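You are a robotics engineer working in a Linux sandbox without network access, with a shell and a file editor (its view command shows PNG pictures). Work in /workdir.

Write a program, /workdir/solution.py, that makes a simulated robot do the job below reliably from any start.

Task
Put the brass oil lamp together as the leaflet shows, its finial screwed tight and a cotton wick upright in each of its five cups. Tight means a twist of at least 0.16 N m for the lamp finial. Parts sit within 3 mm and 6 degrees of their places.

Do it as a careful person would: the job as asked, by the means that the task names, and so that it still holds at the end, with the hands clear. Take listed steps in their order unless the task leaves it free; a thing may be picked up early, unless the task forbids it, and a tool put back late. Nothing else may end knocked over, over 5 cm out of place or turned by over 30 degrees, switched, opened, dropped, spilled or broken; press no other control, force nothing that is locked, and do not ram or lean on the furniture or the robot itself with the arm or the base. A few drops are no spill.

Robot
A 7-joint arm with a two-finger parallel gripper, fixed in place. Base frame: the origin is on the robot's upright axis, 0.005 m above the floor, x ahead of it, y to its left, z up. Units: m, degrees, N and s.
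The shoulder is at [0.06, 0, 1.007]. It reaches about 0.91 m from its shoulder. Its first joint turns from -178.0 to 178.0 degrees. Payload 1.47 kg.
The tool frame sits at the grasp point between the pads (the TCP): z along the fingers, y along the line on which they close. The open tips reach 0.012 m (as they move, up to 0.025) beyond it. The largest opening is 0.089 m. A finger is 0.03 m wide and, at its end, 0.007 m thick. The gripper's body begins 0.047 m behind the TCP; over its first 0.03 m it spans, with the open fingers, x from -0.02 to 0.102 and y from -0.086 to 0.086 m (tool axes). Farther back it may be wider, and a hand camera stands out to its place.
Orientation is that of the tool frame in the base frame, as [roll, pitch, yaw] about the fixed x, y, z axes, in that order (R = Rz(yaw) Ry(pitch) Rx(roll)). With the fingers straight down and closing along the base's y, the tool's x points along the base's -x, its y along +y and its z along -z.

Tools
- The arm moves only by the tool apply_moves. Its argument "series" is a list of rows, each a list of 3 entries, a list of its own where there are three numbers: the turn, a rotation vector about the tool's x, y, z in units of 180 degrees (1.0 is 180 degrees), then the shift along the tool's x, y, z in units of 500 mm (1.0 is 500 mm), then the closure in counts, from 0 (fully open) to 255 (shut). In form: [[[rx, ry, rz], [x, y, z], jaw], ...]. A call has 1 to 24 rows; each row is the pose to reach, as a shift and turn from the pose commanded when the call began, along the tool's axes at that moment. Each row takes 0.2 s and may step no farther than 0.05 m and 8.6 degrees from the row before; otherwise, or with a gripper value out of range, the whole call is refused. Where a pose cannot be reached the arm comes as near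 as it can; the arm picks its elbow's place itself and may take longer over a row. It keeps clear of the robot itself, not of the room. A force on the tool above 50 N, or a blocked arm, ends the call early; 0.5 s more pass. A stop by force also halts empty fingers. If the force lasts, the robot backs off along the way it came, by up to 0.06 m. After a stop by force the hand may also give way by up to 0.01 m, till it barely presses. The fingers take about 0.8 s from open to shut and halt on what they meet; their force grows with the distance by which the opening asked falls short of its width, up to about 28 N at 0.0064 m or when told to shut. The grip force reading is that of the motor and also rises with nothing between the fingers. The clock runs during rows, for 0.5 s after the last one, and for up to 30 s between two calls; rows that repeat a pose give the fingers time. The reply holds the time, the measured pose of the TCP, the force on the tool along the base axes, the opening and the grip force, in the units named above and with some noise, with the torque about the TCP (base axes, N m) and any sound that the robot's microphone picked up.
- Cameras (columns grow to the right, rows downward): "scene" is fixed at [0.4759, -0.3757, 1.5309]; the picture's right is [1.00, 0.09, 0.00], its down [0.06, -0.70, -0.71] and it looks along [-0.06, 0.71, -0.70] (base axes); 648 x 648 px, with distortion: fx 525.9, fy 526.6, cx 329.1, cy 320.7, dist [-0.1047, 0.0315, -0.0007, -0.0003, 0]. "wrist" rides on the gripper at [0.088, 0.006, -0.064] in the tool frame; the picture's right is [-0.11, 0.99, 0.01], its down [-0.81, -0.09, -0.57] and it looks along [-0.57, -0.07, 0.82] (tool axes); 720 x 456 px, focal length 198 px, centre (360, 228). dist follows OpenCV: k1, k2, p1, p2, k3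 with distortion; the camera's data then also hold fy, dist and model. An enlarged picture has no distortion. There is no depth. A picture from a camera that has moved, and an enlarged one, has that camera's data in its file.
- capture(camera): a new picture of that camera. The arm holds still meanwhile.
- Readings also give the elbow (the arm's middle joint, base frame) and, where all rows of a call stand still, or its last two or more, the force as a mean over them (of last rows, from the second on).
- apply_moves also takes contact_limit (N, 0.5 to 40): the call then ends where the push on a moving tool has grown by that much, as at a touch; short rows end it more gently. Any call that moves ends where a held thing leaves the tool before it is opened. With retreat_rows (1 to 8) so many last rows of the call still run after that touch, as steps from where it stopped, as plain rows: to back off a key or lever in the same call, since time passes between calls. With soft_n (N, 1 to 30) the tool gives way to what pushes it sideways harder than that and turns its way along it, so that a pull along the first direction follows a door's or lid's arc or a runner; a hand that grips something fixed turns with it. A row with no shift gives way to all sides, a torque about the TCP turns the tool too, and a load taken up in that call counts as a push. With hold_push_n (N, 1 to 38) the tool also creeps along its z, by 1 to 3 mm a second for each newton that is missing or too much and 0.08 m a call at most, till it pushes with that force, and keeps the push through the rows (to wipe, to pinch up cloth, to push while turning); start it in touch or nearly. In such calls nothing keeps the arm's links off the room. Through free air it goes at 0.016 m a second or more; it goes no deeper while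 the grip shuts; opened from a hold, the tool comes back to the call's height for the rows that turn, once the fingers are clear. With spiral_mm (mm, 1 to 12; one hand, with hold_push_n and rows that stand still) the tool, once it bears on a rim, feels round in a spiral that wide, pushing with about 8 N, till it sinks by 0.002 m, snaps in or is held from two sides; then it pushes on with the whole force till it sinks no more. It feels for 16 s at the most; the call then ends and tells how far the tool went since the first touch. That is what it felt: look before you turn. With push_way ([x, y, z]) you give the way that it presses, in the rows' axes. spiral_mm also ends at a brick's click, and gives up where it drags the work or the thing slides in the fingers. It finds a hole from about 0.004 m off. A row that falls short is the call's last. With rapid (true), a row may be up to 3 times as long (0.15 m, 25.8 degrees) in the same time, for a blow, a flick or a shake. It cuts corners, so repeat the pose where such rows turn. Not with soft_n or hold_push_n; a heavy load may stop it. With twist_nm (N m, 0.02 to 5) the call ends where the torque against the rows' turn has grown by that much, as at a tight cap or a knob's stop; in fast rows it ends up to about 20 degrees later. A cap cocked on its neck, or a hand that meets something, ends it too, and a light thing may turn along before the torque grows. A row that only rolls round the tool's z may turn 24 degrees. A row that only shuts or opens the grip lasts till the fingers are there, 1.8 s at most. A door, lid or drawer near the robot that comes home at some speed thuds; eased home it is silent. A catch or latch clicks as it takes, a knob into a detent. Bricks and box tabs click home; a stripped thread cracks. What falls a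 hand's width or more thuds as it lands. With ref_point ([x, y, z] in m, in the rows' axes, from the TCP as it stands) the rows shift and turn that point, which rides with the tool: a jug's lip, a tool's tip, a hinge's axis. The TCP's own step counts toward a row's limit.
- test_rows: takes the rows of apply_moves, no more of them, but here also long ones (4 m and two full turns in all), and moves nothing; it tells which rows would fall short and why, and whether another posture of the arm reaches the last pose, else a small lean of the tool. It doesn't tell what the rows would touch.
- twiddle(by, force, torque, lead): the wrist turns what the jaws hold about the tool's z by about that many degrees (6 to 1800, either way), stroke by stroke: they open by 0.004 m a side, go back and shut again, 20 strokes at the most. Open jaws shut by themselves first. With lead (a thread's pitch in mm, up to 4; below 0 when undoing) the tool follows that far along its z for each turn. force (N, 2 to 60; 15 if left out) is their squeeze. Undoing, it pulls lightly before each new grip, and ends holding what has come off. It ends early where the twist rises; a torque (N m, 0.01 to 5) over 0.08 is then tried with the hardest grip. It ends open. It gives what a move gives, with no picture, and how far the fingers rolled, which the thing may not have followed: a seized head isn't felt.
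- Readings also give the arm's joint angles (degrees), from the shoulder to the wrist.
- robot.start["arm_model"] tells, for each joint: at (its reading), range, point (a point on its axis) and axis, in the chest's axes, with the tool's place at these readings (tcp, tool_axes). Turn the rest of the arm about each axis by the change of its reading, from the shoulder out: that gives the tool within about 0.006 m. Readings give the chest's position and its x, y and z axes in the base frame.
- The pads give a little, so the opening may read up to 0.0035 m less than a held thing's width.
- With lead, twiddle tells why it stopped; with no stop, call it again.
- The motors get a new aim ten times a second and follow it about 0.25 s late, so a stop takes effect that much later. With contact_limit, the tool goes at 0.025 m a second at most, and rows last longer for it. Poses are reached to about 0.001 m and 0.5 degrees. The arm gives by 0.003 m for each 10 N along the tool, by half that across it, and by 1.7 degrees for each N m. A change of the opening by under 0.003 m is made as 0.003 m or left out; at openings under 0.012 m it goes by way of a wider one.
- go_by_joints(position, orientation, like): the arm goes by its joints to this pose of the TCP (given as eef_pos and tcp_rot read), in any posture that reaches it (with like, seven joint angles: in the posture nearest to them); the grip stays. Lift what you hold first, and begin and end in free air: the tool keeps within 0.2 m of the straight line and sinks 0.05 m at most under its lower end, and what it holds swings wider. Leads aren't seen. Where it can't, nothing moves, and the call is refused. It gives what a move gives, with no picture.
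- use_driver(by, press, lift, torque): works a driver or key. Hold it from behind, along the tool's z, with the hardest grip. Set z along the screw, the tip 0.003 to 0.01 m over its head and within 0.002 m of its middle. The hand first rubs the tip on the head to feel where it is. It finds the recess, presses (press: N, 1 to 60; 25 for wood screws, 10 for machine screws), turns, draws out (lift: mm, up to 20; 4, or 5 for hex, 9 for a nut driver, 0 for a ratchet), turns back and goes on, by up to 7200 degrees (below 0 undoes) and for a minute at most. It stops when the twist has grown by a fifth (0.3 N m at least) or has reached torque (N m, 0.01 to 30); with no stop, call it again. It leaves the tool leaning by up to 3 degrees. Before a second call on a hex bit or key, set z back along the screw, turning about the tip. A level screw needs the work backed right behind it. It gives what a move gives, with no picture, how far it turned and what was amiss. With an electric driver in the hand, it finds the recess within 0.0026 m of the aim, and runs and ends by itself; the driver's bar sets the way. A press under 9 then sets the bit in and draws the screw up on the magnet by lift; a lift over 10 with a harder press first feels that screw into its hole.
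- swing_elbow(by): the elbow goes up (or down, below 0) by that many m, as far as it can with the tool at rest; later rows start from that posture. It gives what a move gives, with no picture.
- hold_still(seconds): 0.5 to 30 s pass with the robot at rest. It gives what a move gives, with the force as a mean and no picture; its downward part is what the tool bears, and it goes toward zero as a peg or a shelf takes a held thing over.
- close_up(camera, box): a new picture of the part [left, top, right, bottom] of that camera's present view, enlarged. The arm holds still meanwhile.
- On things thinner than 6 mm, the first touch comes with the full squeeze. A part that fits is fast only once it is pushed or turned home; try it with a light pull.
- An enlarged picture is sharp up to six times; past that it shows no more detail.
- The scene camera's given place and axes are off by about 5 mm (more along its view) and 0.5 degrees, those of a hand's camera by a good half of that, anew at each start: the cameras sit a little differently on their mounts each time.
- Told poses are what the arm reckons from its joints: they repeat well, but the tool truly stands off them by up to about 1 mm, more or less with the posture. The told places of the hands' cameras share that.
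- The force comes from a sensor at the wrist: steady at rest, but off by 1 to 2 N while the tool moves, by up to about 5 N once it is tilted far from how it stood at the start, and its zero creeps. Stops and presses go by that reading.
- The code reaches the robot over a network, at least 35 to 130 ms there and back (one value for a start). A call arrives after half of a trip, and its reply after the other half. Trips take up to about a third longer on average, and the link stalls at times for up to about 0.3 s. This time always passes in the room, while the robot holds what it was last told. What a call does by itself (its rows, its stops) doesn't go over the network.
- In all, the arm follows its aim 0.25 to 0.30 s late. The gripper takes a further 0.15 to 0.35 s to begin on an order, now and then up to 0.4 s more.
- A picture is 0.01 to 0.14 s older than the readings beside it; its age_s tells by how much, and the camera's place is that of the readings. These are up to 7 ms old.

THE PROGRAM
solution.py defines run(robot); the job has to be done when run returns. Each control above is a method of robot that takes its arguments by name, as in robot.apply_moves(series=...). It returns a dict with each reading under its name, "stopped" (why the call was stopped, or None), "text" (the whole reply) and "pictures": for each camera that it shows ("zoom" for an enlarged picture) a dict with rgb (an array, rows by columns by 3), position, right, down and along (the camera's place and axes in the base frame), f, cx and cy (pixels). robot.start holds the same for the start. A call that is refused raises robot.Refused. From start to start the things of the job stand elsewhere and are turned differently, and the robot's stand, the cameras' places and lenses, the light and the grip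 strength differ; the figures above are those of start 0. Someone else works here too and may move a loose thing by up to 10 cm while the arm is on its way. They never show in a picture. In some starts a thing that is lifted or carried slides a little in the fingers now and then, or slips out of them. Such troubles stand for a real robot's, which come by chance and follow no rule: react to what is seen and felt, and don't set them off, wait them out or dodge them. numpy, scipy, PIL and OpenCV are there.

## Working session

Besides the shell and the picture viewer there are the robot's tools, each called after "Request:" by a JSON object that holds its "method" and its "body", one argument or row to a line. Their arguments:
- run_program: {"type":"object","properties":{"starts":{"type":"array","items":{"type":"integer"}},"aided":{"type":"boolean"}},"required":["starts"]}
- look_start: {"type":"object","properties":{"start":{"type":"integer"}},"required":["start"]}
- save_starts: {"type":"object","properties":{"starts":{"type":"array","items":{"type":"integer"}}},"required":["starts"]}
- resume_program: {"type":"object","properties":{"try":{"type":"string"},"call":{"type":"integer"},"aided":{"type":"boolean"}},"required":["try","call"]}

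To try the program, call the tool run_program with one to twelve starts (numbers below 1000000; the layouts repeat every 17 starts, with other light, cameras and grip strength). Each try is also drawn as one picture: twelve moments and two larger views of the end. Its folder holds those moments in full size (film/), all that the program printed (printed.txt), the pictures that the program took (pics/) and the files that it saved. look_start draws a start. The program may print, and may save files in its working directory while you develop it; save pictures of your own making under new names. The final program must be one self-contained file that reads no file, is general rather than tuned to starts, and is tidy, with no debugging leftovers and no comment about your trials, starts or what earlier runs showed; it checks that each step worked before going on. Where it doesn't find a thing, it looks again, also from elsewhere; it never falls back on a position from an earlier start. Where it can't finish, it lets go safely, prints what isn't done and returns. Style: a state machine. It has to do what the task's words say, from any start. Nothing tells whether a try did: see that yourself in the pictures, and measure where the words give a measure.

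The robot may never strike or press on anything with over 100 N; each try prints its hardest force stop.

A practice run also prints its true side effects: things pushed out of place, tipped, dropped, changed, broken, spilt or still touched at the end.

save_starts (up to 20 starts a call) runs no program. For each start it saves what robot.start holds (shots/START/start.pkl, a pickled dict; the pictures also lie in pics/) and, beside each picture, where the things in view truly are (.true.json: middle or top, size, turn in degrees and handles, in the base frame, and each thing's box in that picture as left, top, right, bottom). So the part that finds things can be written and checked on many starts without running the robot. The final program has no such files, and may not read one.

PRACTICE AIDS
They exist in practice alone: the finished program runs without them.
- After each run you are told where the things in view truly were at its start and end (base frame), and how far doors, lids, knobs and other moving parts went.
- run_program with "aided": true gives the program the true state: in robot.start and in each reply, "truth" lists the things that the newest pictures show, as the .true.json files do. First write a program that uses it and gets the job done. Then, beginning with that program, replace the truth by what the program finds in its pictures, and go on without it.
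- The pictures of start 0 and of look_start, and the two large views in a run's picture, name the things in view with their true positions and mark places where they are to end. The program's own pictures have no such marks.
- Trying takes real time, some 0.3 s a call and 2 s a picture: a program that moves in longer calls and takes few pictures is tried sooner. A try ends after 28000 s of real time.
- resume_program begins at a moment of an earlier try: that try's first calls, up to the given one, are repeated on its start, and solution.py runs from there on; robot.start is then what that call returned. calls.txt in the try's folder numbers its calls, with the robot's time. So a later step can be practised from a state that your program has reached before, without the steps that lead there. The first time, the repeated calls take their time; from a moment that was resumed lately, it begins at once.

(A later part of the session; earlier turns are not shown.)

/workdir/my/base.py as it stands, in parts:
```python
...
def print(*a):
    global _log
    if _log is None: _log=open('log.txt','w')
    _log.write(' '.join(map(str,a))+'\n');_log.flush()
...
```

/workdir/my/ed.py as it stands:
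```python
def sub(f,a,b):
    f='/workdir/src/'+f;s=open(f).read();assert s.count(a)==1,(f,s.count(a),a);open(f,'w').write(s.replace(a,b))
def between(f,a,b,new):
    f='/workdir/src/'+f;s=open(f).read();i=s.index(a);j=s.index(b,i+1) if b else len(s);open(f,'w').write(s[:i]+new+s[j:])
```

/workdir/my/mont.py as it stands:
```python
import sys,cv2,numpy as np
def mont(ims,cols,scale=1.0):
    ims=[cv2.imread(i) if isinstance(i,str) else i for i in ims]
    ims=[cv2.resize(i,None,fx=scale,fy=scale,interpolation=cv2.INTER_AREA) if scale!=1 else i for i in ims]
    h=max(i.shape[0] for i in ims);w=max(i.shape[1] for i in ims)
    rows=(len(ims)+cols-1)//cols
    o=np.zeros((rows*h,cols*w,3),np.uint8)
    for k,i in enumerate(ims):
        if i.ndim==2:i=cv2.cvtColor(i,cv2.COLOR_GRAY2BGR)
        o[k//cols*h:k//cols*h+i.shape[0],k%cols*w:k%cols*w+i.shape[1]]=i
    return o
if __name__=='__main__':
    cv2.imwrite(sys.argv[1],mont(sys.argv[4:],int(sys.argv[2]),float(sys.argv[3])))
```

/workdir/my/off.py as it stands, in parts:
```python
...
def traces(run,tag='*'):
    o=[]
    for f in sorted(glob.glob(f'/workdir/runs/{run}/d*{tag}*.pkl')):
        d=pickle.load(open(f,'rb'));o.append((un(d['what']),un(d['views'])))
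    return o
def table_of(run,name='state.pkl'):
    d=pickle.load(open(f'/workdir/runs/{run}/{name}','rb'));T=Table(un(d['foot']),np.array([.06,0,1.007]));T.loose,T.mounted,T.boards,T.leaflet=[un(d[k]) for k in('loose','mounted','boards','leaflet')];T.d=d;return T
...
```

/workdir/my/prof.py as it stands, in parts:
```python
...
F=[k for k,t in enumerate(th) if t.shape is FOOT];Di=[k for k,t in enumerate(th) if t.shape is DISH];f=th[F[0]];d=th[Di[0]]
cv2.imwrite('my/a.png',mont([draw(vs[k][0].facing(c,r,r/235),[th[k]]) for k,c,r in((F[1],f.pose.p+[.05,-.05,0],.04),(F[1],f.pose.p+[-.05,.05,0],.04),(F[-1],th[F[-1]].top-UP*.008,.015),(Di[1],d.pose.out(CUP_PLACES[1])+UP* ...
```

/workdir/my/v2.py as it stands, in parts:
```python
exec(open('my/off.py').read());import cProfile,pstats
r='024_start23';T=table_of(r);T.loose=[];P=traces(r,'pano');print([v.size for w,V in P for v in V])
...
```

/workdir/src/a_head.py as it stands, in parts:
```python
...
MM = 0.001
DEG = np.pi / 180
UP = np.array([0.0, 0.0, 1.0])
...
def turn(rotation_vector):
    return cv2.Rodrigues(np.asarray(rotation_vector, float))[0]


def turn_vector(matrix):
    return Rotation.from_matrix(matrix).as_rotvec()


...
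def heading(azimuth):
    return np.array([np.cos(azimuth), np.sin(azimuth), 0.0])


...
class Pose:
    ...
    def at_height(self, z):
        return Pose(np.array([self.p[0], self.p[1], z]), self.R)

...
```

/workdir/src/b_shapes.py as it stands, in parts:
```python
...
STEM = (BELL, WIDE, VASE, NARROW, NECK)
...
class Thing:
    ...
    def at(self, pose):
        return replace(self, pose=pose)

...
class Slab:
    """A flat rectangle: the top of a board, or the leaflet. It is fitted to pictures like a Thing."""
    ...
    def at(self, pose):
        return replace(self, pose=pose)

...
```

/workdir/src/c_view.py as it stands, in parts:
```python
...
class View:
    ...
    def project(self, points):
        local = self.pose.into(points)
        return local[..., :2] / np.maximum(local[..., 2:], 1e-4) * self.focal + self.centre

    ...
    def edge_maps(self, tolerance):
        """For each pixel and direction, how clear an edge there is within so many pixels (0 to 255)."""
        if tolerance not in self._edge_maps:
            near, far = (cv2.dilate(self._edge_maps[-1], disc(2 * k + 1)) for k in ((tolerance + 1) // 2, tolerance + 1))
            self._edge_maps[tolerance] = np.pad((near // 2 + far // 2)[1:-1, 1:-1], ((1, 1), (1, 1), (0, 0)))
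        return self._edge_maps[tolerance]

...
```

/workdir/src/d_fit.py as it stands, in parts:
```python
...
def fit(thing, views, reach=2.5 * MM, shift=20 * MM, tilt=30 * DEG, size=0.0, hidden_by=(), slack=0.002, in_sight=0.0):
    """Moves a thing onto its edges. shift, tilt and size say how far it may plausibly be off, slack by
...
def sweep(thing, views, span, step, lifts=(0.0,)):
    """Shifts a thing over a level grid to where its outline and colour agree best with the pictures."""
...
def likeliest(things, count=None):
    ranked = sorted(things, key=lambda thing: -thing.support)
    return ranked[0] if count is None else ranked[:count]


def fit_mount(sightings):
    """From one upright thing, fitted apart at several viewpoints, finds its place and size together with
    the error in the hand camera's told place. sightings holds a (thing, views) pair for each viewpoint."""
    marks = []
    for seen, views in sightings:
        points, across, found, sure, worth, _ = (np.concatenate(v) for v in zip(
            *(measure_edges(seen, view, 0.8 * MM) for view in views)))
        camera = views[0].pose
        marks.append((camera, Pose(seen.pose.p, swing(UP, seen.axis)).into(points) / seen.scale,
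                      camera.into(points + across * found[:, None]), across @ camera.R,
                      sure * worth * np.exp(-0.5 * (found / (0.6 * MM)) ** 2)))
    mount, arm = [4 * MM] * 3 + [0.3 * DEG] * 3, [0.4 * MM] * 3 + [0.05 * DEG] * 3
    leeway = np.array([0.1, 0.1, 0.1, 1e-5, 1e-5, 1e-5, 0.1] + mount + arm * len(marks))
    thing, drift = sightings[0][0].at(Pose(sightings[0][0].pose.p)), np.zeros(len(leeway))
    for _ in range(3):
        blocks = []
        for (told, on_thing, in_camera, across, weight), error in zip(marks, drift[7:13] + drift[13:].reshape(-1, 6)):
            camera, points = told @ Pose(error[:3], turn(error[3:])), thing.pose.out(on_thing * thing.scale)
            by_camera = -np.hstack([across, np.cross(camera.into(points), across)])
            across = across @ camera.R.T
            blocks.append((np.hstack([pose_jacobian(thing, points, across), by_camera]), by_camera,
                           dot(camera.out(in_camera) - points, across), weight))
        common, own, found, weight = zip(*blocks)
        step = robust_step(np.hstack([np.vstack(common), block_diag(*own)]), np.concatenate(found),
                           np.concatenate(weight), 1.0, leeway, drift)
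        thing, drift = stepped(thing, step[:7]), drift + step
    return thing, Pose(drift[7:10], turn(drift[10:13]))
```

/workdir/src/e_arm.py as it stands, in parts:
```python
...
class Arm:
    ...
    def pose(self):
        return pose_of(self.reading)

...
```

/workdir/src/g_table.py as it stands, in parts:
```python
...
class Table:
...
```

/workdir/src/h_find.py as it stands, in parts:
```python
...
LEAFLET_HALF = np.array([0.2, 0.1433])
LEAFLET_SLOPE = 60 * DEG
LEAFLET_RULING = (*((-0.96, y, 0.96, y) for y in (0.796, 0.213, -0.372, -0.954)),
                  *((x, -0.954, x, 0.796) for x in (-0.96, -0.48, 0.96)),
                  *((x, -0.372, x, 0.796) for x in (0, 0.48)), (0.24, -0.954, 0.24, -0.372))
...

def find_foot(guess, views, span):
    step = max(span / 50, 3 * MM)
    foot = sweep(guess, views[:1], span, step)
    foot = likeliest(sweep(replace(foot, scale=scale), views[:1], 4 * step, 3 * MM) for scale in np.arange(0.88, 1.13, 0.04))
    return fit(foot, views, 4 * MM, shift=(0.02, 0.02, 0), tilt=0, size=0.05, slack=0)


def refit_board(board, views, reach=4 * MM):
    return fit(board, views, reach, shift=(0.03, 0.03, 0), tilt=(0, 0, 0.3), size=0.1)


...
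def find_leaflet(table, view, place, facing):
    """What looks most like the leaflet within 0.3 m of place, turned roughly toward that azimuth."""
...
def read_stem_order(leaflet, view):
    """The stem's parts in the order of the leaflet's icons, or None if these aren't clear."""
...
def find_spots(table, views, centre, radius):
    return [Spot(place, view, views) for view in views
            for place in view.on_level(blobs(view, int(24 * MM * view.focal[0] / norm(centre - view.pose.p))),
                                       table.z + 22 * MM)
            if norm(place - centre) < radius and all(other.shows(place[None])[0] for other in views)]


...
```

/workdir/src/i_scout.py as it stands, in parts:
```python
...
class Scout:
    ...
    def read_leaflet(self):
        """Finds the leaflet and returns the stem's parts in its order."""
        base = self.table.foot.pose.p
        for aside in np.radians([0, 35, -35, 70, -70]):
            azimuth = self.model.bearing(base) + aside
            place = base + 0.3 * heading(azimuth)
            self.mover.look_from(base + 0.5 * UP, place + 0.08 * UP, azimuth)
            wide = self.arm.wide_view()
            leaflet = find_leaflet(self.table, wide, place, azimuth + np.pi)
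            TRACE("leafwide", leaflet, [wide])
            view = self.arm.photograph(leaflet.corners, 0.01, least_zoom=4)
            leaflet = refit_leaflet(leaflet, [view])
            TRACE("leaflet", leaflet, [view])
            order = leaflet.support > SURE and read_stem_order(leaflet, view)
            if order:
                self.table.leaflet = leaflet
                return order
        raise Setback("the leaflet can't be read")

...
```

Request:
{"method": "run_program", "body": {
  "starts": [25,23,20,22,24,26,31,32,36],
  "aided": true
}}

```text
start 25: the program ran to its end; ended at 52 s after 89 calls; force stops 0; side effects: none; picture: runs/025_start25/film.png
truly, at the start (base frame, m): lamp foot middle [0.351, 0.243, 0.846], turned 31.0 degrees; lamp bell middle [0.126, 0.325, 0.768], turned -50.0 degrees; wide lamp collar middle [0.171, 0.375, 0.759], turned 36.0 degrees; lamp vase middle [0.296, 0.52, 0.777], turned -141.0 degrees; narrow lamp collar middle [0.113, 0.559, 0.759], turned 108.0 degrees; lamp neck middle [0.219, 0.582, 0.766], turned 6.0 degrees; lamp oil dish middle [0.605, 0.223, 0.769], turned -85.0 degrees; cotton wick middle [0.512, 0.326, 0.753], turned 97.0 degrees; cotton wick middle [0.512, 0.005, 0.765], turned -85.0 degrees; cotton wick middle [0.595, 0.063, 0.765], turned -169.0 degrees; cotton wick middle [0.461, 0.019, 0.753], turned 128.0 degrees; cotton wick middle [0.504, 0.042, 0.765], turned -67.0 degrees; lamp finial middle [0.084, 0.501, 0.765], turned -19.0 degrees; lamp wick board middle [0.576, 0.133, 0.745], turned -39.0 degrees
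truly, at the end (base frame, m): lamp foot middle [0.351, 0.243, 0.846], turned 31.0 degrees; lamp bell middle [0.126, 0.325, 0.768], turned -50.0 degrees; wide lamp collar middle [0.171, 0.375, 0.759], turned 36.0 degrees; lamp vase middle [0.296, 0.52, 0.777], turned -141.0 degrees; narrow lamp collar middle [0.113, 0.559, 0.759], turned 108.0 degrees; lamp neck middle [0.219, 0.582, 0.766], turned 6.0 degrees; lamp oil dish middle [0.605, 0.223, 0.769], turned -85.0 degrees; cotton wick middle [0.512, 0.326, 0.753], turned 97.0 degrees; cotton wick middle [0.595, 0.063, 0.765], turned -169.0 degrees; lamp finial middle [0.084, 0.501, 0.765], turned -19.0 degrees; lamp stem board middle [0.147, 0.486, 0.745], turned -51.0 degrees

start 23: the program crashed; ended at 58 s after 67 calls; force stops 0; side effects: none; picture: runs/025_start23/film.png
truly, at the start (base frame, m): lamp foot middle [0.392, 0.37, 0.853], turned 55.0 degrees; lamp bell middle [0.21, 0.661, 0.765], turned 21.0 degrees; wide lamp collar middle [0.319, 0.496, 0.755], turned -96.0 degrees; lamp vase middle [0.161, 0.565, 0.775], turned -103.0 degrees; narrow lamp collar middle [0.235, 0.58, 0.755], turned -88.0 degrees; lamp neck middle [0.21, 0.443, 0.762], turned 2.0 degrees; lamp oil dish middle [0.708, 0.224, 0.766], turned -163.0 degrees; cotton wick middle [0.618, 0.367, 0.75], turned 67.0 degrees; cotton wick middle [0.529, 0.096, 0.762], turned 148.0 degrees; cotton wick middle [0.65, 0.049, 0.762], turned -12.0 degrees; cotton wick middle [0.442, 0.177, 0.75], turned 25.0 degrees; cotton wick middle [0.751, 0.109, 0.762], turned -115.0 degrees; lamp finial middle [0.074, 0.573, 0.746], turned -111.0 degrees; lamp stem board middle [0.262, 0.572, 0.741], turned -38.0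 degrees
truly, at the end (base frame, m): lamp foot middle [0.392, 0.37, 0.853], turned 55.0 degrees; lamp bell middle [0.21, 0.661, 0.765], turned 21.0 degrees; wide lamp collar middle [0.319, 0.496, 0.755], turned -96.0 degrees; lamp vase middle [0.161, 0.565, 0.775], turned -103.0 degrees; narrow lamp collar middle [0.235, 0.58, 0.755], turned -88.0 degrees; lamp neck middle [0.21, 0.443, 0.762], turned 2.0 degrees; lamp oil dish middle [0.708, 0.224, 0.766], turned -163.0 degrees; cotton wick middle [0.618, 0.367, 0.75], turned 67.0 degrees; cotton wick middle [0.529, 0.096, 0.762], turned 148.0 degrees; cotton wick middle [0.65, 0.049, 0.762], turned -12.0 degrees; cotton wick middle [0.442, 0.177, 0.75], turned 25.0 degrees; cotton wick middle [0.751, 0.109, 0.762], turned -115.0 degrees; lamp finial middle [0.074, 0.573, 0.746], turned -111.0 degrees; lamp stem board middle [0.262, 0.572, 0.741], turned -38.0 degrees
Traceback (most recent call last):
  File "solution.py", line 1506, in run
    log([s.name for s in sc.read_leaflet()]);sc.find_boards();TRACE('boards',T.boards)
                         ~~~~~~~~~~~~~~~^^
  File "solution.py", line 1440, in read_leaflet
    raise Setback("the leaflet can't be read")
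<run_path>.Setback: the leaflet can't be read

start 20: the program ran to its end; ended at 57 s after 103 calls; force stops 0; side effects: none; picture: runs/025_start20/film.png
truly, at the start (base frame, m): lamp foot middle [0.335, 0.369, 0.854], turned 31.0 degrees; lamp bell middle [0.173, 0.618, 0.776], turned 174.0 degrees; wide lamp collar middle [0.161, 0.466, 0.767], turned -127.0 degrees; lamp vase middle [0.333, 0.679, 0.765], turned 148.0 degrees; narrow lamp collar middle [0.192, 0.724, 0.767], turned -69.0 degrees; lamp neck middle [0.076, 0.611, 0.774], turned -77.0 degrees; lamp oil dish middle [0.567, 0.191, 0.777], turned -1.0 degrees; cotton wick middle [0.429, 0.272, 0.761], turned 44.0 degrees; cotton wick middle [0.418, 0.023, 0.774], turned -27.0 degrees; cotton wick middle [0.5, -0.007, 0.774], turned -42.0 degrees; cotton wick middle [0.315, 0.121, 0.761], turned 19.0 degrees; cotton wick middle [0.425, 0.102, 0.774], turned -147.0 degrees; lamp finial middle [0.045, 0.478, 0.774], turned 150.0 degrees; lamp stem board middle [0.151, 0.545, 0.754], turned -54.0 degrees; oil lamp leaflet middle [0.518, 0.537, 0.88], turned -48.0 degrees
truly, at the end (base frame, m): lamp foot middle [0.335, 0.369, 0.854], turned 31.0 degrees; lamp bell middle [0.173, 0.618, 0.776], turned 174.0 degrees; wide lamp collar middle [0.161, 0.466, 0.767], turned -127.0 degrees; lamp vase middle [0.333, 0.679, 0.765], turned 148.0 degrees; narrow lamp collar middle [0.192, 0.724, 0.767], turned -69.0 degrees; lamp neck middle [0.076, 0.611, 0.774], turned -77.0 degrees; lamp oil dish middle [0.567, 0.191, 0.777], turned -1.0 degrees; cotton wick middle [0.429, 0.272, 0.761], turned 44.0 degrees; cotton wick middle [0.418, 0.023, 0.774], turned -27.0 degrees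; cotton wick middle [0.5, -0.007, 0.774], turned -42.0 degrees; cotton wick middle [0.315, 0.121, 0.761], turned 19.0 degrees; cotton wick middle [0.425, 0.102, 0.774], turned -147.0 degrees; lamp finial middle [0.045, 0.478, 0.774], turned 150.0 degrees; lamp wick board middle [0.508, 0.14, 0.754], turned -56.0 degrees

start 22: the program ran to its end; ended at 53 s after 91 calls; force stops 0; side effects: none; picture: runs/025_start22/film.png
truly, at the start (base frame, m): lamp foot middle [0.298, 0.388, 0.858], turned -131.0 degrees; lamp bell middle [0.205, 0.685, 0.772], turned 83.0 degrees; wide lamp collar middle [0.02, 0.624, 0.762], turned 107.0 degrees; lamp vase middle [0.135, 0.769, 0.783], turned 100.0 degrees; narrow lamp collar middle [0.001, 0.562, 0.759], turned -151.0 degrees; lamp neck middle [0.17, 0.583, 0.77], turned 2.0 degrees; lamp oil dish middle [0.601, 0.277, 0.773], turned 8.0 degrees; cotton wick middle [0.458, 0.215, 0.77], turned 8.0 degrees; cotton wick middle [0.578, 0.055, 0.77], turned 31.0 degrees; cotton wick middle [0.615, 0.06, 0.77], turned 153.0 degrees; cotton wick middle [0.536, 0.194, 0.77], turned 161.0 degrees; cotton wick middle [0.575, 0.147, 0.77], turned -166.0 degrees; lamp finial middle [0.376, 0.638, 0.754], turned 78.0 degrees; lamp stem board middle [0.167, 0.626, 0.749], turned -38.0 degrees; oil lamp leaflet middle [0.571, 0.615, 0.866], turned -43.0 degrees; lamp wick board middle [0.576, 0.212, 0.749], turned -32.0 degrees
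truly, at the end (base frame, m): lamp foot middle [0.298, 0.388, 0.858], turned -131.0 degrees; lamp bell middle [0.205, 0.685, 0.772], turned 83.0 degrees; wide lamp collar middle [0.02, 0.624, 0.762], turned 107.0 degrees; lamp vase middle [0.135, 0.769, 0.783], turned 100.0 degrees; narrow lamp collar middle [0.001, 0.562, 0.759], turned -151.0 degrees; lamp neck middle [0.17, 0.583, 0.77], turned 2.0 degrees; lamp oil dish middle [0.601, 0.277, 0.773], turned 8.0 degrees; cotton wick middle [0.458, 0.215, 0.77], turned 8.0 degrees; cotton wick middle [0.578, 0.055, 0.77], turned 31.0 degrees; cotton wick middle [0.615, 0.06, 0.77], turned 153.0 degrees; cotton wick middle [0.536, 0.194, 0.77], turned 161.0 degrees; cotton wick middle [0.575, 0.147, 0.77], turned -166.0 degrees; lamp finial middle [0.376, 0.638, 0.754], turned 78.0 degrees; lamp wick board middle [0.576, 0.212, 0.749], turned -32.0 degrees

start 24: the program ran to its end; ended at 56 s after 90 calls; force stops 0; side effects: none; picture: runs/025_start24/film.png
truly, at the start (base frame, m): lamp foot middle [0.505, 0.019, 0.85], turned -109.0 degrees; lamp bell middle [0.616, 0.176, 0.763], turned -7.0 degrees; wide lamp collar middle [0.329, 0.308, 0.759], turned 112.0 degrees; lamp vase middle [0.534, 0.291, 0.779], turned -162.0 degrees; narrow lamp collar middle [0.468, 0.291, 0.759], turned -135.0 degrees; lamp neck middle [0.402, 0.233, 0.767], turned -149.0 degrees; lamp oil dish middle [0.533, -0.25, 0.769], turned 120.0 degrees; cotton wick middle [0.588, -0.1, 0.754], turned -177.0 degrees; cotton wick middle [0.322, -0.322, 0.746], turned -77.0 degrees; cotton wick middle [0.558, -0.359, 0.766], turned 133.0 degrees; cotton wick middle [0.332, -0.216, 0.766], turned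 98.0 degrees; cotton wick middle [0.488, -0.391, 0.766], turned 128.0 degrees; lamp finial middle [0.368, 0.402, 0.766], turned -103.0 degrees; lamp wick board middle [0.493, -0.293, 0.746], turned -78.0 degrees
truly, at the end (base frame, m): lamp foot middle [0.505, 0.019, 0.85], turned -109.0 degrees; lamp bell middle [0.616, 0.176, 0.763], turned -7.0 degrees; wide lamp collar middle [0.329, 0.308, 0.759], turned 112.0 degrees; lamp vase middle [0.534, 0.291, 0.779], turned -162.0 degrees; narrow lamp collar middle [0.468, 0.291, 0.759], turned -135.0 degrees; lamp neck middle [0.402, 0.233, 0.767], turned -149.0 degrees; lamp oil dish middle [0.533, -0.25, 0.769], turned 120.0 degrees; cotton wick middle [0.588, -0.1, 0.754], turned -177.0 degrees; cotton wick middle [0.322, -0.322, 0.746], turned -77.0 degrees; cotton wick middle [0.558, -0.359, 0.766], turned 133.0 degrees; cotton wick middle [0.332, -0.216, 0.766], turned 98.0 degrees; cotton wick middle [0.488, -0.391, 0.766], turned 128.0 degrees; lamp finial middle [0.368, 0.402, 0.766], turned -103.0 degrees; lamp wick board middle [0.493, -0.293, 0.746], turned -78.0 degrees

start 26: the program ran to its end; ended at 55 s after 90 calls; force stops 0; side effects: none; picture: runs/025_start26/film.png
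truly, at the start (base frame, m): lamp foot middle [0.339, 0.352, 0.862], turned 110.0 degrees; lamp bell middle [0.371, 0.624, 0.769], turned -141.0 degrees; wide lamp collar middle [0.252, 0.546, 0.759], turned -60.0 degrees; lamp vase middle [0.291, 0.602, 0.78], turned -161.0 degrees; narrow lamp collar middle [0.327, 0.719, 0.759], turned 31.0 degrees; lamp neck middle [0.111, 0.58, 0.767], turned 128.0 degrees; lamp oil dish middle [0.568, 0.215, 0.77], turned -168.0 degrees; cotton wick middle [0.505, 0.292, 0.755], turned 141.0 degrees; cotton wick middle [0.479, 0.149, 0.766], turned 30.0 degrees; cotton wick middle [0.561, 0.046, 0.766], turned -66.0 degrees; cotton wick middle [0.678, 0.242, 0.766], turned -102.0 degrees; cotton wick middle [0.582, 0.066, 0.766], turned -174.0 degrees; lamp finial middle [0.204, 0.687, 0.766], turned 65.0 degrees; lamp stem board middle [0.248, 0.587, 0.745], turned -61.0 degrees
truly, at the end (base frame, m): lamp foot middle [0.339, 0.352, 0.862], turned 110.0 degrees; lamp bell middle [0.371, 0.624, 0.769], turned -141.0 degrees; wide lamp collar middle [0.252, 0.546, 0.759], turned -60.0 degrees; lamp vase middle [0.291, 0.602, 0.78], turned -161.0 degrees; narrow lamp collar middle [0.327, 0.719, 0.759], turned 31.0 degrees; lamp neck middle [0.111, 0.58, 0.767], turned 128.0 degrees; lamp oil dish middle [0.568, 0.215, 0.77], turned -168.0 degrees; cotton wick middle [0.505, 0.292, 0.755], turned 141.0 degrees; cotton wick middle [0.479, 0.149, 0.766], turned 30.0 degrees; cotton wick middle [0.561, 0.046, 0.766], turned -66.0 degrees; cotton wick middle [0.678, 0.242, 0.766], turned -102.0 degrees; cotton wick middle [0.582, 0.066, 0.766], turned -174.0 degrees; lamp finial middle [0.204, 0.687, 0.766], turned 65.0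 degrees; lamp stem board middle [0.248, 0.587, 0.745], turned -61.0 degrees

start 31: the program ran to its end; ended at 51 s after 89 calls; force stops 0; side effects: none; picture: runs/025_start31/film.png
truly, at the start (base frame, m): lamp foot middle [0.414, -0.064, 0.851], turned 80.0 degrees; lamp bell middle [0.562, 0.333, 0.762], turned 108.0 degrees; wide lamp collar middle [0.322, 0.176, 0.745], turned 163.0 degrees; lamp vase middle [0.512, 0.198, 0.773], turned -162.0 degrees; narrow lamp collar middle [0.465, 0.322, 0.752], turned -165.0 degrees; lamp neck middle [0.397, 0.242, 0.76], turned -97.0 degrees; lamp oil dish middle [0.475, -0.348, 0.763], turned 117.0 degrees; cotton wick middle [0.526, -0.193, 0.748], turned -164.0 degrees; cotton wick middle [0.302, -0.246, 0.76], turned -28.0 degrees; cotton wick middle [0.406, -0.46, 0.76], turned 49.0 degrees; cotton wick middle [0.305, -0.355, 0.76], turned -52.0 degrees; cotton wick middle [0.33, -0.457, 0.76], turned -125.0 degrees; lamp finial middle [0.661, 0.285, 0.745], turned 48.0 degrees; lamp stem board middle [0.486, 0.212, 0.739], turned -91.0 degrees; oil lamp leaflet middle [0.779, -0.028, 0.862], turned -109.0 degrees
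truly, at the end (base frame, m): lamp foot middle [0.414, -0.064, 0.851], turned 80.0 degrees; lamp bell middle [0.562, 0.333, 0.762], turned 108.0 degrees; wide lamp collar middle [0.322, 0.176, 0.745], turned 163.0 degrees; lamp vase middle [0.512, 0.198, 0.773], turned -162.0 degrees; narrow lamp collar middle [0.465, 0.322, 0.752], turned -165.0 degrees; lamp neck middle [0.397, 0.242, 0.76], turned -97.0 degrees; lamp oil dish middle [0.475, -0.348, 0.763], turned 117.0 degrees; cotton wick middle [0.526, -0.193, 0.748], turned -164.0 degrees; cotton wick middle [0.302, -0.246, 0.76], turned -28.0 degrees; cotton wick middle [0.406, -0.46, 0.76], turned 49.0 degrees; cotton wick middle [0.305, -0.355, 0.76], turned -52.0 degrees; cotton wick middle [0.33, -0.457, 0.76], turned -125.0 degrees; lamp finial middle [0.661, 0.285, 0.745], turned 48.0 degrees; lamp wick board middle [0.428, -0.365, 0.739], turned -90.0 degrees

start 32: the program ran to its end; ended at 60 s after 89 calls; force stops 0; side effects: none; picture: runs/025_start32/film.png
truly, at the start (base frame, m): lamp foot middle [0.425, 0.041, 0.843], turned 113.0 degrees; lamp bell middle [0.446, 0.256, 0.762], turned -5.0 degrees; wide lamp collar middle [0.269, 0.238, 0.745], turned -36.0 degrees; lamp vase middle [0.548, 0.268, 0.772], turned 108.0 degrees; narrow lamp collar middle [0.427, 0.425, 0.753], turned 132.0 degrees; lamp neck middle [0.424, 0.336, 0.76], turned 6.0 degrees; lamp oil dish middle [0.592, -0.187, 0.763], turned -15.0 degrees; cotton wick middle [0.459, -0.098, 0.76], turned 110.0 degrees; cotton wick middle [0.279, -0.116, 0.748], turned -124.0 degrees; cotton wick middle [0.375, -0.266, 0.76], turned -43.0 degrees; cotton wick middle [0.329, -0.154, 0.76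], turned 109.0 degrees; cotton wick middle [0.504, -0.274, 0.76], turned 13.0 degrees; lamp finial middle [0.261, 0.379, 0.751], turned 138.0 degrees; lamp wick board middle [0.456, -0.202, 0.74], turned -86.0 degrees
truly, at the end (base frame, m): lamp foot middle [0.425, 0.041, 0.843], turned 113.0 degrees; lamp bell middle [0.446, 0.256, 0.762], turned -5.0 degrees; wide lamp collar middle [0.269, 0.238, 0.745], turned -36.0 degrees; lamp vase middle [0.548, 0.268, 0.772], turned 108.0 degrees; narrow lamp collar middle [0.427, 0.425, 0.753], turned 132.0 degrees; lamp neck middle [0.424, 0.336, 0.76], turned 6.0 degrees; lamp oil dish middle [0.592, -0.187, 0.763], turned -15.0 degrees; cotton wick middle [0.459, -0.098, 0.76], turned 110.0 degrees; cotton wick middle [0.279, -0.116, 0.748], turned -124.0 degrees; cotton wick middle [0.375, -0.266, 0.76], turned -43.0 degrees; cotton wick middle [0.329, -0.154, 0.76], turned 109.0 degrees; cotton wick middle [0.504, -0.274, 0.76], turned 13.0 degrees; lamp finial middle [0.261, 0.379, 0.751], turned 138.0 degrees; lamp stem board middle [0.423, 0.336, 0.74], turned -82.0 degrees

start 36: the program ran to its end; ended at 55 s after 91 calls; force stops 0; side effects: none; picture: runs/025_start36/film.png
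truly, at the start (base frame, m): lamp foot middle [0.492, 0.051, 0.847], turned -136.0 degrees; lamp bell middle [0.579, 0.328, 0.769], turned -169.0 degrees; wide lamp collar middle [0.305, 0.263, 0.761], turned -169.0 degrees; lamp vase middle [0.365, 0.221, 0.779], turned -171.0 degrees; narrow lamp collar middle [0.27, 0.347, 0.749], turned -174.0 degrees; lamp neck middle [0.524, 0.418, 0.768], turned -13.0 degrees; lamp oil dish middle [0.531, -0.175, 0.77], turned -4.0 degrees; cotton wick middle [0.359, -0.085, 0.755], turned -46.0 degrees; cotton wick middle [0.343, -0.229, 0.767], turned -44.0 degrees; cotton wick middle [0.444, -0.283, 0.767], turned 168.0 degrees; cotton wick middle [0.302, -0.107, 0.748], turned -166.0 degrees; cotton wick middle [0.517, -0.286, 0.767], turned 30.0 degrees; lamp finial middle [0.404, 0.398, 0.767], turned -133.0 degrees; lamp wick board middle [0.471, -0.223, 0.748], turned -81.0 degrees
truly, at the end (base frame, m): lamp foot middle [0.492, 0.051, 0.847], turned -136.0 degrees; lamp bell middle [0.579, 0.328, 0.769], turned -169.0 degrees; wide lamp collar middle [0.305, 0.263, 0.761], turned -169.0 degrees; lamp vase middle [0.365, 0.221, 0.779], turned -171.0 degrees; narrow lamp collar middle [0.27, 0.347, 0.749], turned -174.0 degrees; lamp neck middle [0.524, 0.418, 0.768], turned -13.0 degrees; lamp oil dish middle [0.531, -0.175, 0.77], turned -4.0 degrees; cotton wick middle [0.359, -0.085, 0.755], turned -46.0 degrees; cotton wick middle [0.343, -0.229, 0.767], turned -44.0 degrees; cotton wick middle [0.444, -0.283, 0.767], turned 168.0 degrees; cotton wick middle [0.302, -0.107, 0.748], turned -166.0 degrees; cotton wick middle [0.517, -0.286, 0.767], turned 30.0 degrees; lamp finial middle [0.404, 0.398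, 0.767], turned -133.0 degrees; lamp wick board middle [0.471, -0.223, 0.748], turned -81.0 degrees
```

```bash
cd /workdir; for d in runs/025*; do echo $d; grep -E "FOOT|leaf|icons|boards|bell" $d/log.txt | sed 's/slab@\[[^]]*\]//g' | tr '\n' ' '; tail -3 $d/log.txt | head -1 | cut -c1-10; done
```

```text
runs/025_start20
FOOT [ 0.75 -0.86  0.62] 0.999 [33s] 6 leafwide  [208.7 140.3] sup 0.34 [37s] 7 leaflet  [208.5 140.1] sup 0.57 [37s]  icons [2398.39 3191.48 1100.32   72.1    35.89] [42s] 8 leafwide  [206.2 152.1] sup 0.42 [49s] 9 leaflet  [207.8 151.6] sup 0.72 [50s]  icons [2.46 4.02 0.63 1.96 3.73] ['bell', 'wide collar', 'vase', 'narrow collar', 'neck'] [54s]  boards  [126.5 145.9] sup 0.89 |  [126.1 145.6] sup 0.87 MISSING ['bell', 'wide collar', 'vase', 'narrow collar', 'neck', 'oil dish', 'finial', 'wick', 'wick', 'wick', 'wick', 'wick'] [96s] 11 p
runs/025_start22
FOOT [ 0.5  -0.48 -0.12] 0.999 [32s] 6 leafwide  [196.  140.2] sup 0.54 [35s] 7 leaflet  [195.8 140.1] sup 0.81 [35s]  icons [2.87 1.58 0.4  1.38 2.89] ['bell', 'wide collar', 'vase', 'narrow collar', 'neck'] [39s]  boards  [122.4 146. ] sup 0.86 |  [123.  145.9] sup 0.72 MISSING ['bell', 'wide collar', 'vase', 'narrow collar', 'neck', 'oil dish', 'finial', 'wick', 'wick', 'wick', 'wick', 'wick'] [80s] 9 pa
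runs/025_start23
FOOT [-0.65  0.35 -0.35] 1.0 [30s] 6 leafwide  [207.1 140.7] sup 0.40 [34s] 7 leaflet  [205.9 141.4] sup 0.53 [34s]  icons [2458.8  3609.49 1040.38  100.3    40.11] [38s] 8 leafwide  [207.4 140.9] sup 0.39 [43s] 9 leaflet  [209.1 141.1] sup 0.57 [43s]  icons [2718.88 4042.78 1057.54  126.12   41.71] [49s] 10 leafwide  [205.2 134.3] sup 0.48 [54s] 11 leaflet  [203.8 133.7] sup 0.65 [54s]  icons [  63.46  441.29   30.63 7023.03 2031.68] [60s] 12 leafwide  [200.3 143.2] sup 0.14 [63s] 13 leaflet  [200.9 143.3] sup 0.18 [70s] 14 leafwide  [200.4 143. ] sup 0.16 [75s] 15 leaflet  [201.2 144. ] sup 0.19 [63s] 13 l
runs/025_start24
FOOT [-0.45 -0.18 -0.87] 0.998 [35s] 6 leafwide  [197.1 141.4] sup 0.48 [37s] 7 leaflet  [197.  141.1] sup 0.80 [38s]  icons [1.72 1.34 0.54 3.42 2.23] ['bell', 'wide collar', 'vase', 'narrow collar', 'neck'] [41s]  boards  [115.8 155.1] sup 0.78 |  [115.7 155. ] sup 0.74 MISSING ['bell', 'wide collar', 'vase', 'narrow collar', 'neck', 'oil dish', 'finial', 'wick', 'wick', 'wick', 'wick', 'wick'] [85s] 9 pa
runs/025_start25
FOOT [ 0.72 -0.17  0.31] 1.001 [32s] 6 leafwide  [210.1 150. ] sup 0.47 [36s] 7 leaflet  [209.7 150. ] sup 0.75 [37s]  icons [1.   2.39 0.47 0.94 3.4 ] ['bell', 'wide collar', 'vase', 'narrow collar', 'neck'] [40s]  boards  [126.2 145.1] sup 0.86 |  [126.4 144.9] sup 0.77 MISSING ['bell', 'wide collar', 'vase', 'narrow collar', 'neck', 'oil dish', 'finial', 'wick', 'wick', 'wick', 'wick', 'wick'] [87s] 9 pa
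runs/025_start26
FOOT [-1.09 -0.29  0.18] 0.999 [31s] 6 leafwide  [197.9 141.5] sup 0.53 [35s] 7 leaflet  [197.6 141.4] sup 0.81 [35s]  icons [2.58 1.72 0.82 1.66 3.78] ['bell', 'wide collar', 'vase', 'narrow collar', 'neck'] [39s]  boards  [111.8 155.9] sup 0.88 |  [111.8 156.4] sup 0.85 MISSING ['bell', 'wide collar', 'vase', 'narrow collar', 'neck', 'oil dish', 'finial', 'wick', 'wick', 'wick', 'wick', 'wick'] [86s] 9 pa
runs/025_start31
FOOT [ 0.48 -0.08 -1.04] 1.002 [31s] 6 leafwide  [207.3 148.1] sup 0.61 [34s] 7 leaflet  [207.1 147.9] sup 0.85 [34s]  icons [2.79 2.57 0.44 1.47 3.29] ['bell', 'wide collar', 'vase', 'narrow collar', 'neck'] [38s]  boards  [129.2 140.4] sup 0.88 |  [129.5 140.3] sup 0.85 MISSING ['bell', 'wide collar', 'vase', 'narrow collar', 'neck', 'oil dish', 'finial', 'wick', 'wick', 'wick', 'wick', 'wick'] [85s] 9 pa
runs/025_start32
FOOT [ 0.25 -0.69 -0.08] 1.003 [34s] 6 leafwide  [204.1 145.9] sup 0.53 [37s] 7 leaflet  [203.9 145.7] sup 0.85 [38s]  icons [2.71 4.92 0.59 1.19 2.54] ['bell', 'wide collar', 'vase', 'narrow collar', 'neck'] [41s]  boards  [120.3 141.8] sup 0.85 |  [119.8 141.8] sup 0.80 MISSING ['bell', 'wide collar', 'vase', 'narrow collar', 'neck', 'oil dish', 'finial', 'wick', 'wick', 'wick', 'wick', 'wick'] [93s] 9 pa
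runs/025_start36
FOOT [-1.    2.59  2.91] 0.99 [34s] 6 leafwide  [201.5 144.4] sup 0.56 [37s] 7 leaflet  [201.3 144.2] sup 0.88 [37s]  icons [1.54 0.41 0.48 1.57 2.49] ['bell', 'wide collar', 'vase', 'narrow collar', 'neck'] [42s]  boards  [114.9 138.7] sup 0.93 |  [115.6 138.9] sup 0.77 MISSING ['bell', 'wide collar', 'vase', 'narrow collar', 'neck', 'oil dish', 'finial', 'wick', 'wick', 'wick', 'wick', 'wick'] [84s] 9 pa
```

```bash
cd /workdir && python3 - <<'E'
exec(open('my/ed.py').read())
between('h_find.py','    middle = np.append(place[:2], table.z + 3','def outline_widths','''    def standing(place, R, size):
        height = table.z + 2 * MM + size * LEAFLET_HALF[1] * np.sin(LEAFLET_SLOPE)
        return Slab(Pose(place, R).at_height(height), size * LEAFLET_HALF, LEAFLET_RULING, pale=True)

    turns = (turn(UP * (facing + yaw)) @ turn([LEAFLET_SLOPE, 0, 0]) for yaw in np.arange(40, 141, 4) * DEG)
    guesses = likeliest((sweep(standing(place, R, 1), [view], 0.3, 6 * MM) for R in turns), 3)
    guesses = likeliest((sweep(standing(guess.middle, guess.pose.R, size), [view], 0.02, 2 * MM)
                         for guess in guesses for size in np.arange(0.92, 1.09, 0.02)), 8)
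    return likeliest(refit_leaflet(guess, view) for guess in guesses)


def refit_leaflet(leaflet, view):
    return fit(leaflet, [view], 4 * MM, shift=(0.03, 0.03, MM), tilt=(0, 0, 0.3), size=0.01)


''')
E
cat > my/v1.py <<'E'
exec(open('my/off.py').read())
for r in sorted(glob.glob('runs/025*')):
    r=r[5:];S=traces(r,'foot');f,e=fit_mount(S);T=Table(f,np.array([.06,0,1]));F=f.pose.p;b=np.arctan2(F[1],F[0]-.06)
    L=find_leaflet(T,traces(r,'leafwide')[0][1][0],F+.3*heading(b),b+np.pi);v=traces(r,'leaflet')[0][1][0];L2=refit_leaflet(L,v);print(r,round(L.support,2),round(L2.support,2),L2.half*1000,read_stem_order(L2,v)==list(STEM),e.p*1000,turn_vector(e.R)*1000,np.array([(w.support,w.tilt/DEG) for w,V in S]).ravel())
for w,V in S:
    for v in V:
        u=fit(f,[replace(v,pose=v.pose@e)],tilt=0,shift=(.01,.01,0));print(round(u.support,2),(u.pose.p-f.pose.p)*1000,v.pose.p*1000,v.size)
E
python3 my/v1.py
```

```text
025_start20 0.51 0.83 [209.98 150.17] True [ 5.21 -1.18 -3.76] [-2.03 -6.91  2.28] [0.78 0.23 0.76 0.33 0.78 0.39 0.81 0.28 0.46 0.37]
025_start22 0.54 0.81 [196.91 140.88] True [-0.5  -4.01 -1.72] [-1.67 -0.11  0.05] [0.75 0.14 0.76 0.09 0.77 0.11 0.77 0.14 0.81 0.06]
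025_start23 0.62 0.87 [211.11 150.8 ] True [ 1.6  -1.63 -2.05] [-1.66  3.75 -3.13] [0.75 0.08 0.78 0.15 0.8  0.19 0.79 0.09 0.81 0.17]
025_start24 0.48 0.8 [197.48 141.38] True [ 3.23  0.17 -3.67] [ 0.97 -3.71  2.92] [0.77 0.23 0.74 0.14 0.78 0.17 0.8  0.15 0.78 0.38]
025_start25 0.48 0.75 [208.09 148.84] True [0.52 2.15 4.75] [4.31 0.65 5.2 ] [0.76 0.39 0.76 0.41 0.78 0.28 0.8  0.25 0.77 0.16]
025_start26 0.53 0.81 [198.04 141.75] True [ 0.54 -0.51 -2.73] [-0.84 -4.1   7.45] [0.73 0.29 0.77 0.15 0.79 0.18 0.8  0.19 0.81 0.42]
025_start31 0.62 0.85 [206.17 147.29] True [ 2.47 -2.72 -1.48] [ 4.03 -2.21  1.28] [0.77 0.26 0.78 0.18 0.8  0.32 0.8  0.07 0.82 0.31]
025_start32 0.53 0.85 [203.71 145.54] True [-0.43 -4.18  9.19] [-5.6   0.91  0.31] [0.76 0.18 0.76 0.36 0.79 0.35 0.79 0.09 0.8  0.27]
025_start36 0.56 0.88 [201.09 144.01] True [ 0.66 -0.5   1.21] [-0.18  0.01  2.  ] [0.79 0.23 0.77 0.12 0.49 0.36 0.49 0.61 0.79 0.38]
0.57 [ 0.26 -1.2   0.  ] [ 473.2  255.4 1117.2] [720 456]
0.76 [ 0.4  -0.69  0.  ] [ 473.2  255.4 1117.2] [720 456]
0.67 [-0.9  -0.47  0.  ] [ 456.7  307.  1180.5] [720 456]
0.77 [-0.43 -2.5   0.  ] [ 456.7  307.  1180.5] [720 456]
0.34 [-0.18 -0.51 -0.  ] [ 524.9 -208.6 1177.8] [720 456]
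0.84 [ 0.14 -1.93 -0.  ] [ 525.  -208.6 1177.8] [720 456]
0.3 [ 0.32 -1.07 -0.  ] [ 515.4 -140.8 1120.2] [720 456]
0.88 [ 0.39 -2.73 -0.  ] [ 515.4 -140.8 1120.2] [720 456]
0.59 [ 0.63 -0.06  0.  ] [ 472.3  211.7 1193.5] [720 456]
0.66 [ 0.55 -0.81 -0.  ] [ 472.3  211.7 1193.5] [720 456]
```

```bash
cd /workdir && python3 - <<'E'
exec(open('my/ed.py').read())
between('h_find.py','def find_foot','def refit_board','''def find_foot(guess, views, span):
    step = max(span / 50, 3 * MM)
    guess = sweep(guess, views[:1], span, step)
    sized = (sweep(replace(guess, scale=scale), views[:1], 4 * step, 2 * MM) for scale in np.arange(0.86, 1.15, 0.02))
    return likeliest(fit(foot, views, 3 * MM, shift=(0.02, 0.02, 0), tilt=0.01, size=0.05, slack=0)
                     for foot in likeliest(sized, 5))


''')
sub('i_scout.py','refit_leaflet(leaflet, [view])','refit_leaflet(leaflet, view)')
sub('d_fit.py','[4 * MM] * 3 + [0.3','[3 * MM, 3 * MM, 6 * MM] + [0.3')
E
cat > my/v1.py <<'E'
exec(open('my/off.py').read())
for r in ('025_start36','025_start20'):
    t=time.time();S=[(fit(find_foot(w.at(Pose(w.pose.p)),V,.04),V,1.5*MM,tilt=.01,slack=0),V) for w,V in traces(r,'foot')];f,e=fit_mount(S);tr=table_of(r).d['truth'][0]
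    print([round(w.support,2) for w,V in S],(f.middle-tr['centre'])*1000,f.scale/tr['size'][2]*.228,time.time()-t)
ims=[]
for r in ('025_start25',):
    T=table_of(r)
    for (c,rad),V in traces(r,'pano')[:1]:
        sp=find_spots(T,V,c,rad)
        v=V[0];im=v.rgb[...,::-1].copy()
        for k,s in enumerate(sp): cv2.putText(im,str(k),tuple(v.project(s.place).astype(int)),0,.7,(0,0,255) if s.view is v else (255,0,0),2)
        ims+=[im,v.edge_maps(0).max(2)]
cv2.imwrite('my/a.png',mont(ims,2,.65))
E
python3 my/v1.py
```

```text
[0.79, 0.77, 0.83, 0.84, 0.82] [-0.43 -0.22  0.44] 1.0008743276510323 2.6286909580230713
[0.78, 0.76, 0.77, 0.81, 0.8] [ 0.24 -0.28  0.43] 1.0019528283869121 2.6113927364349365
```

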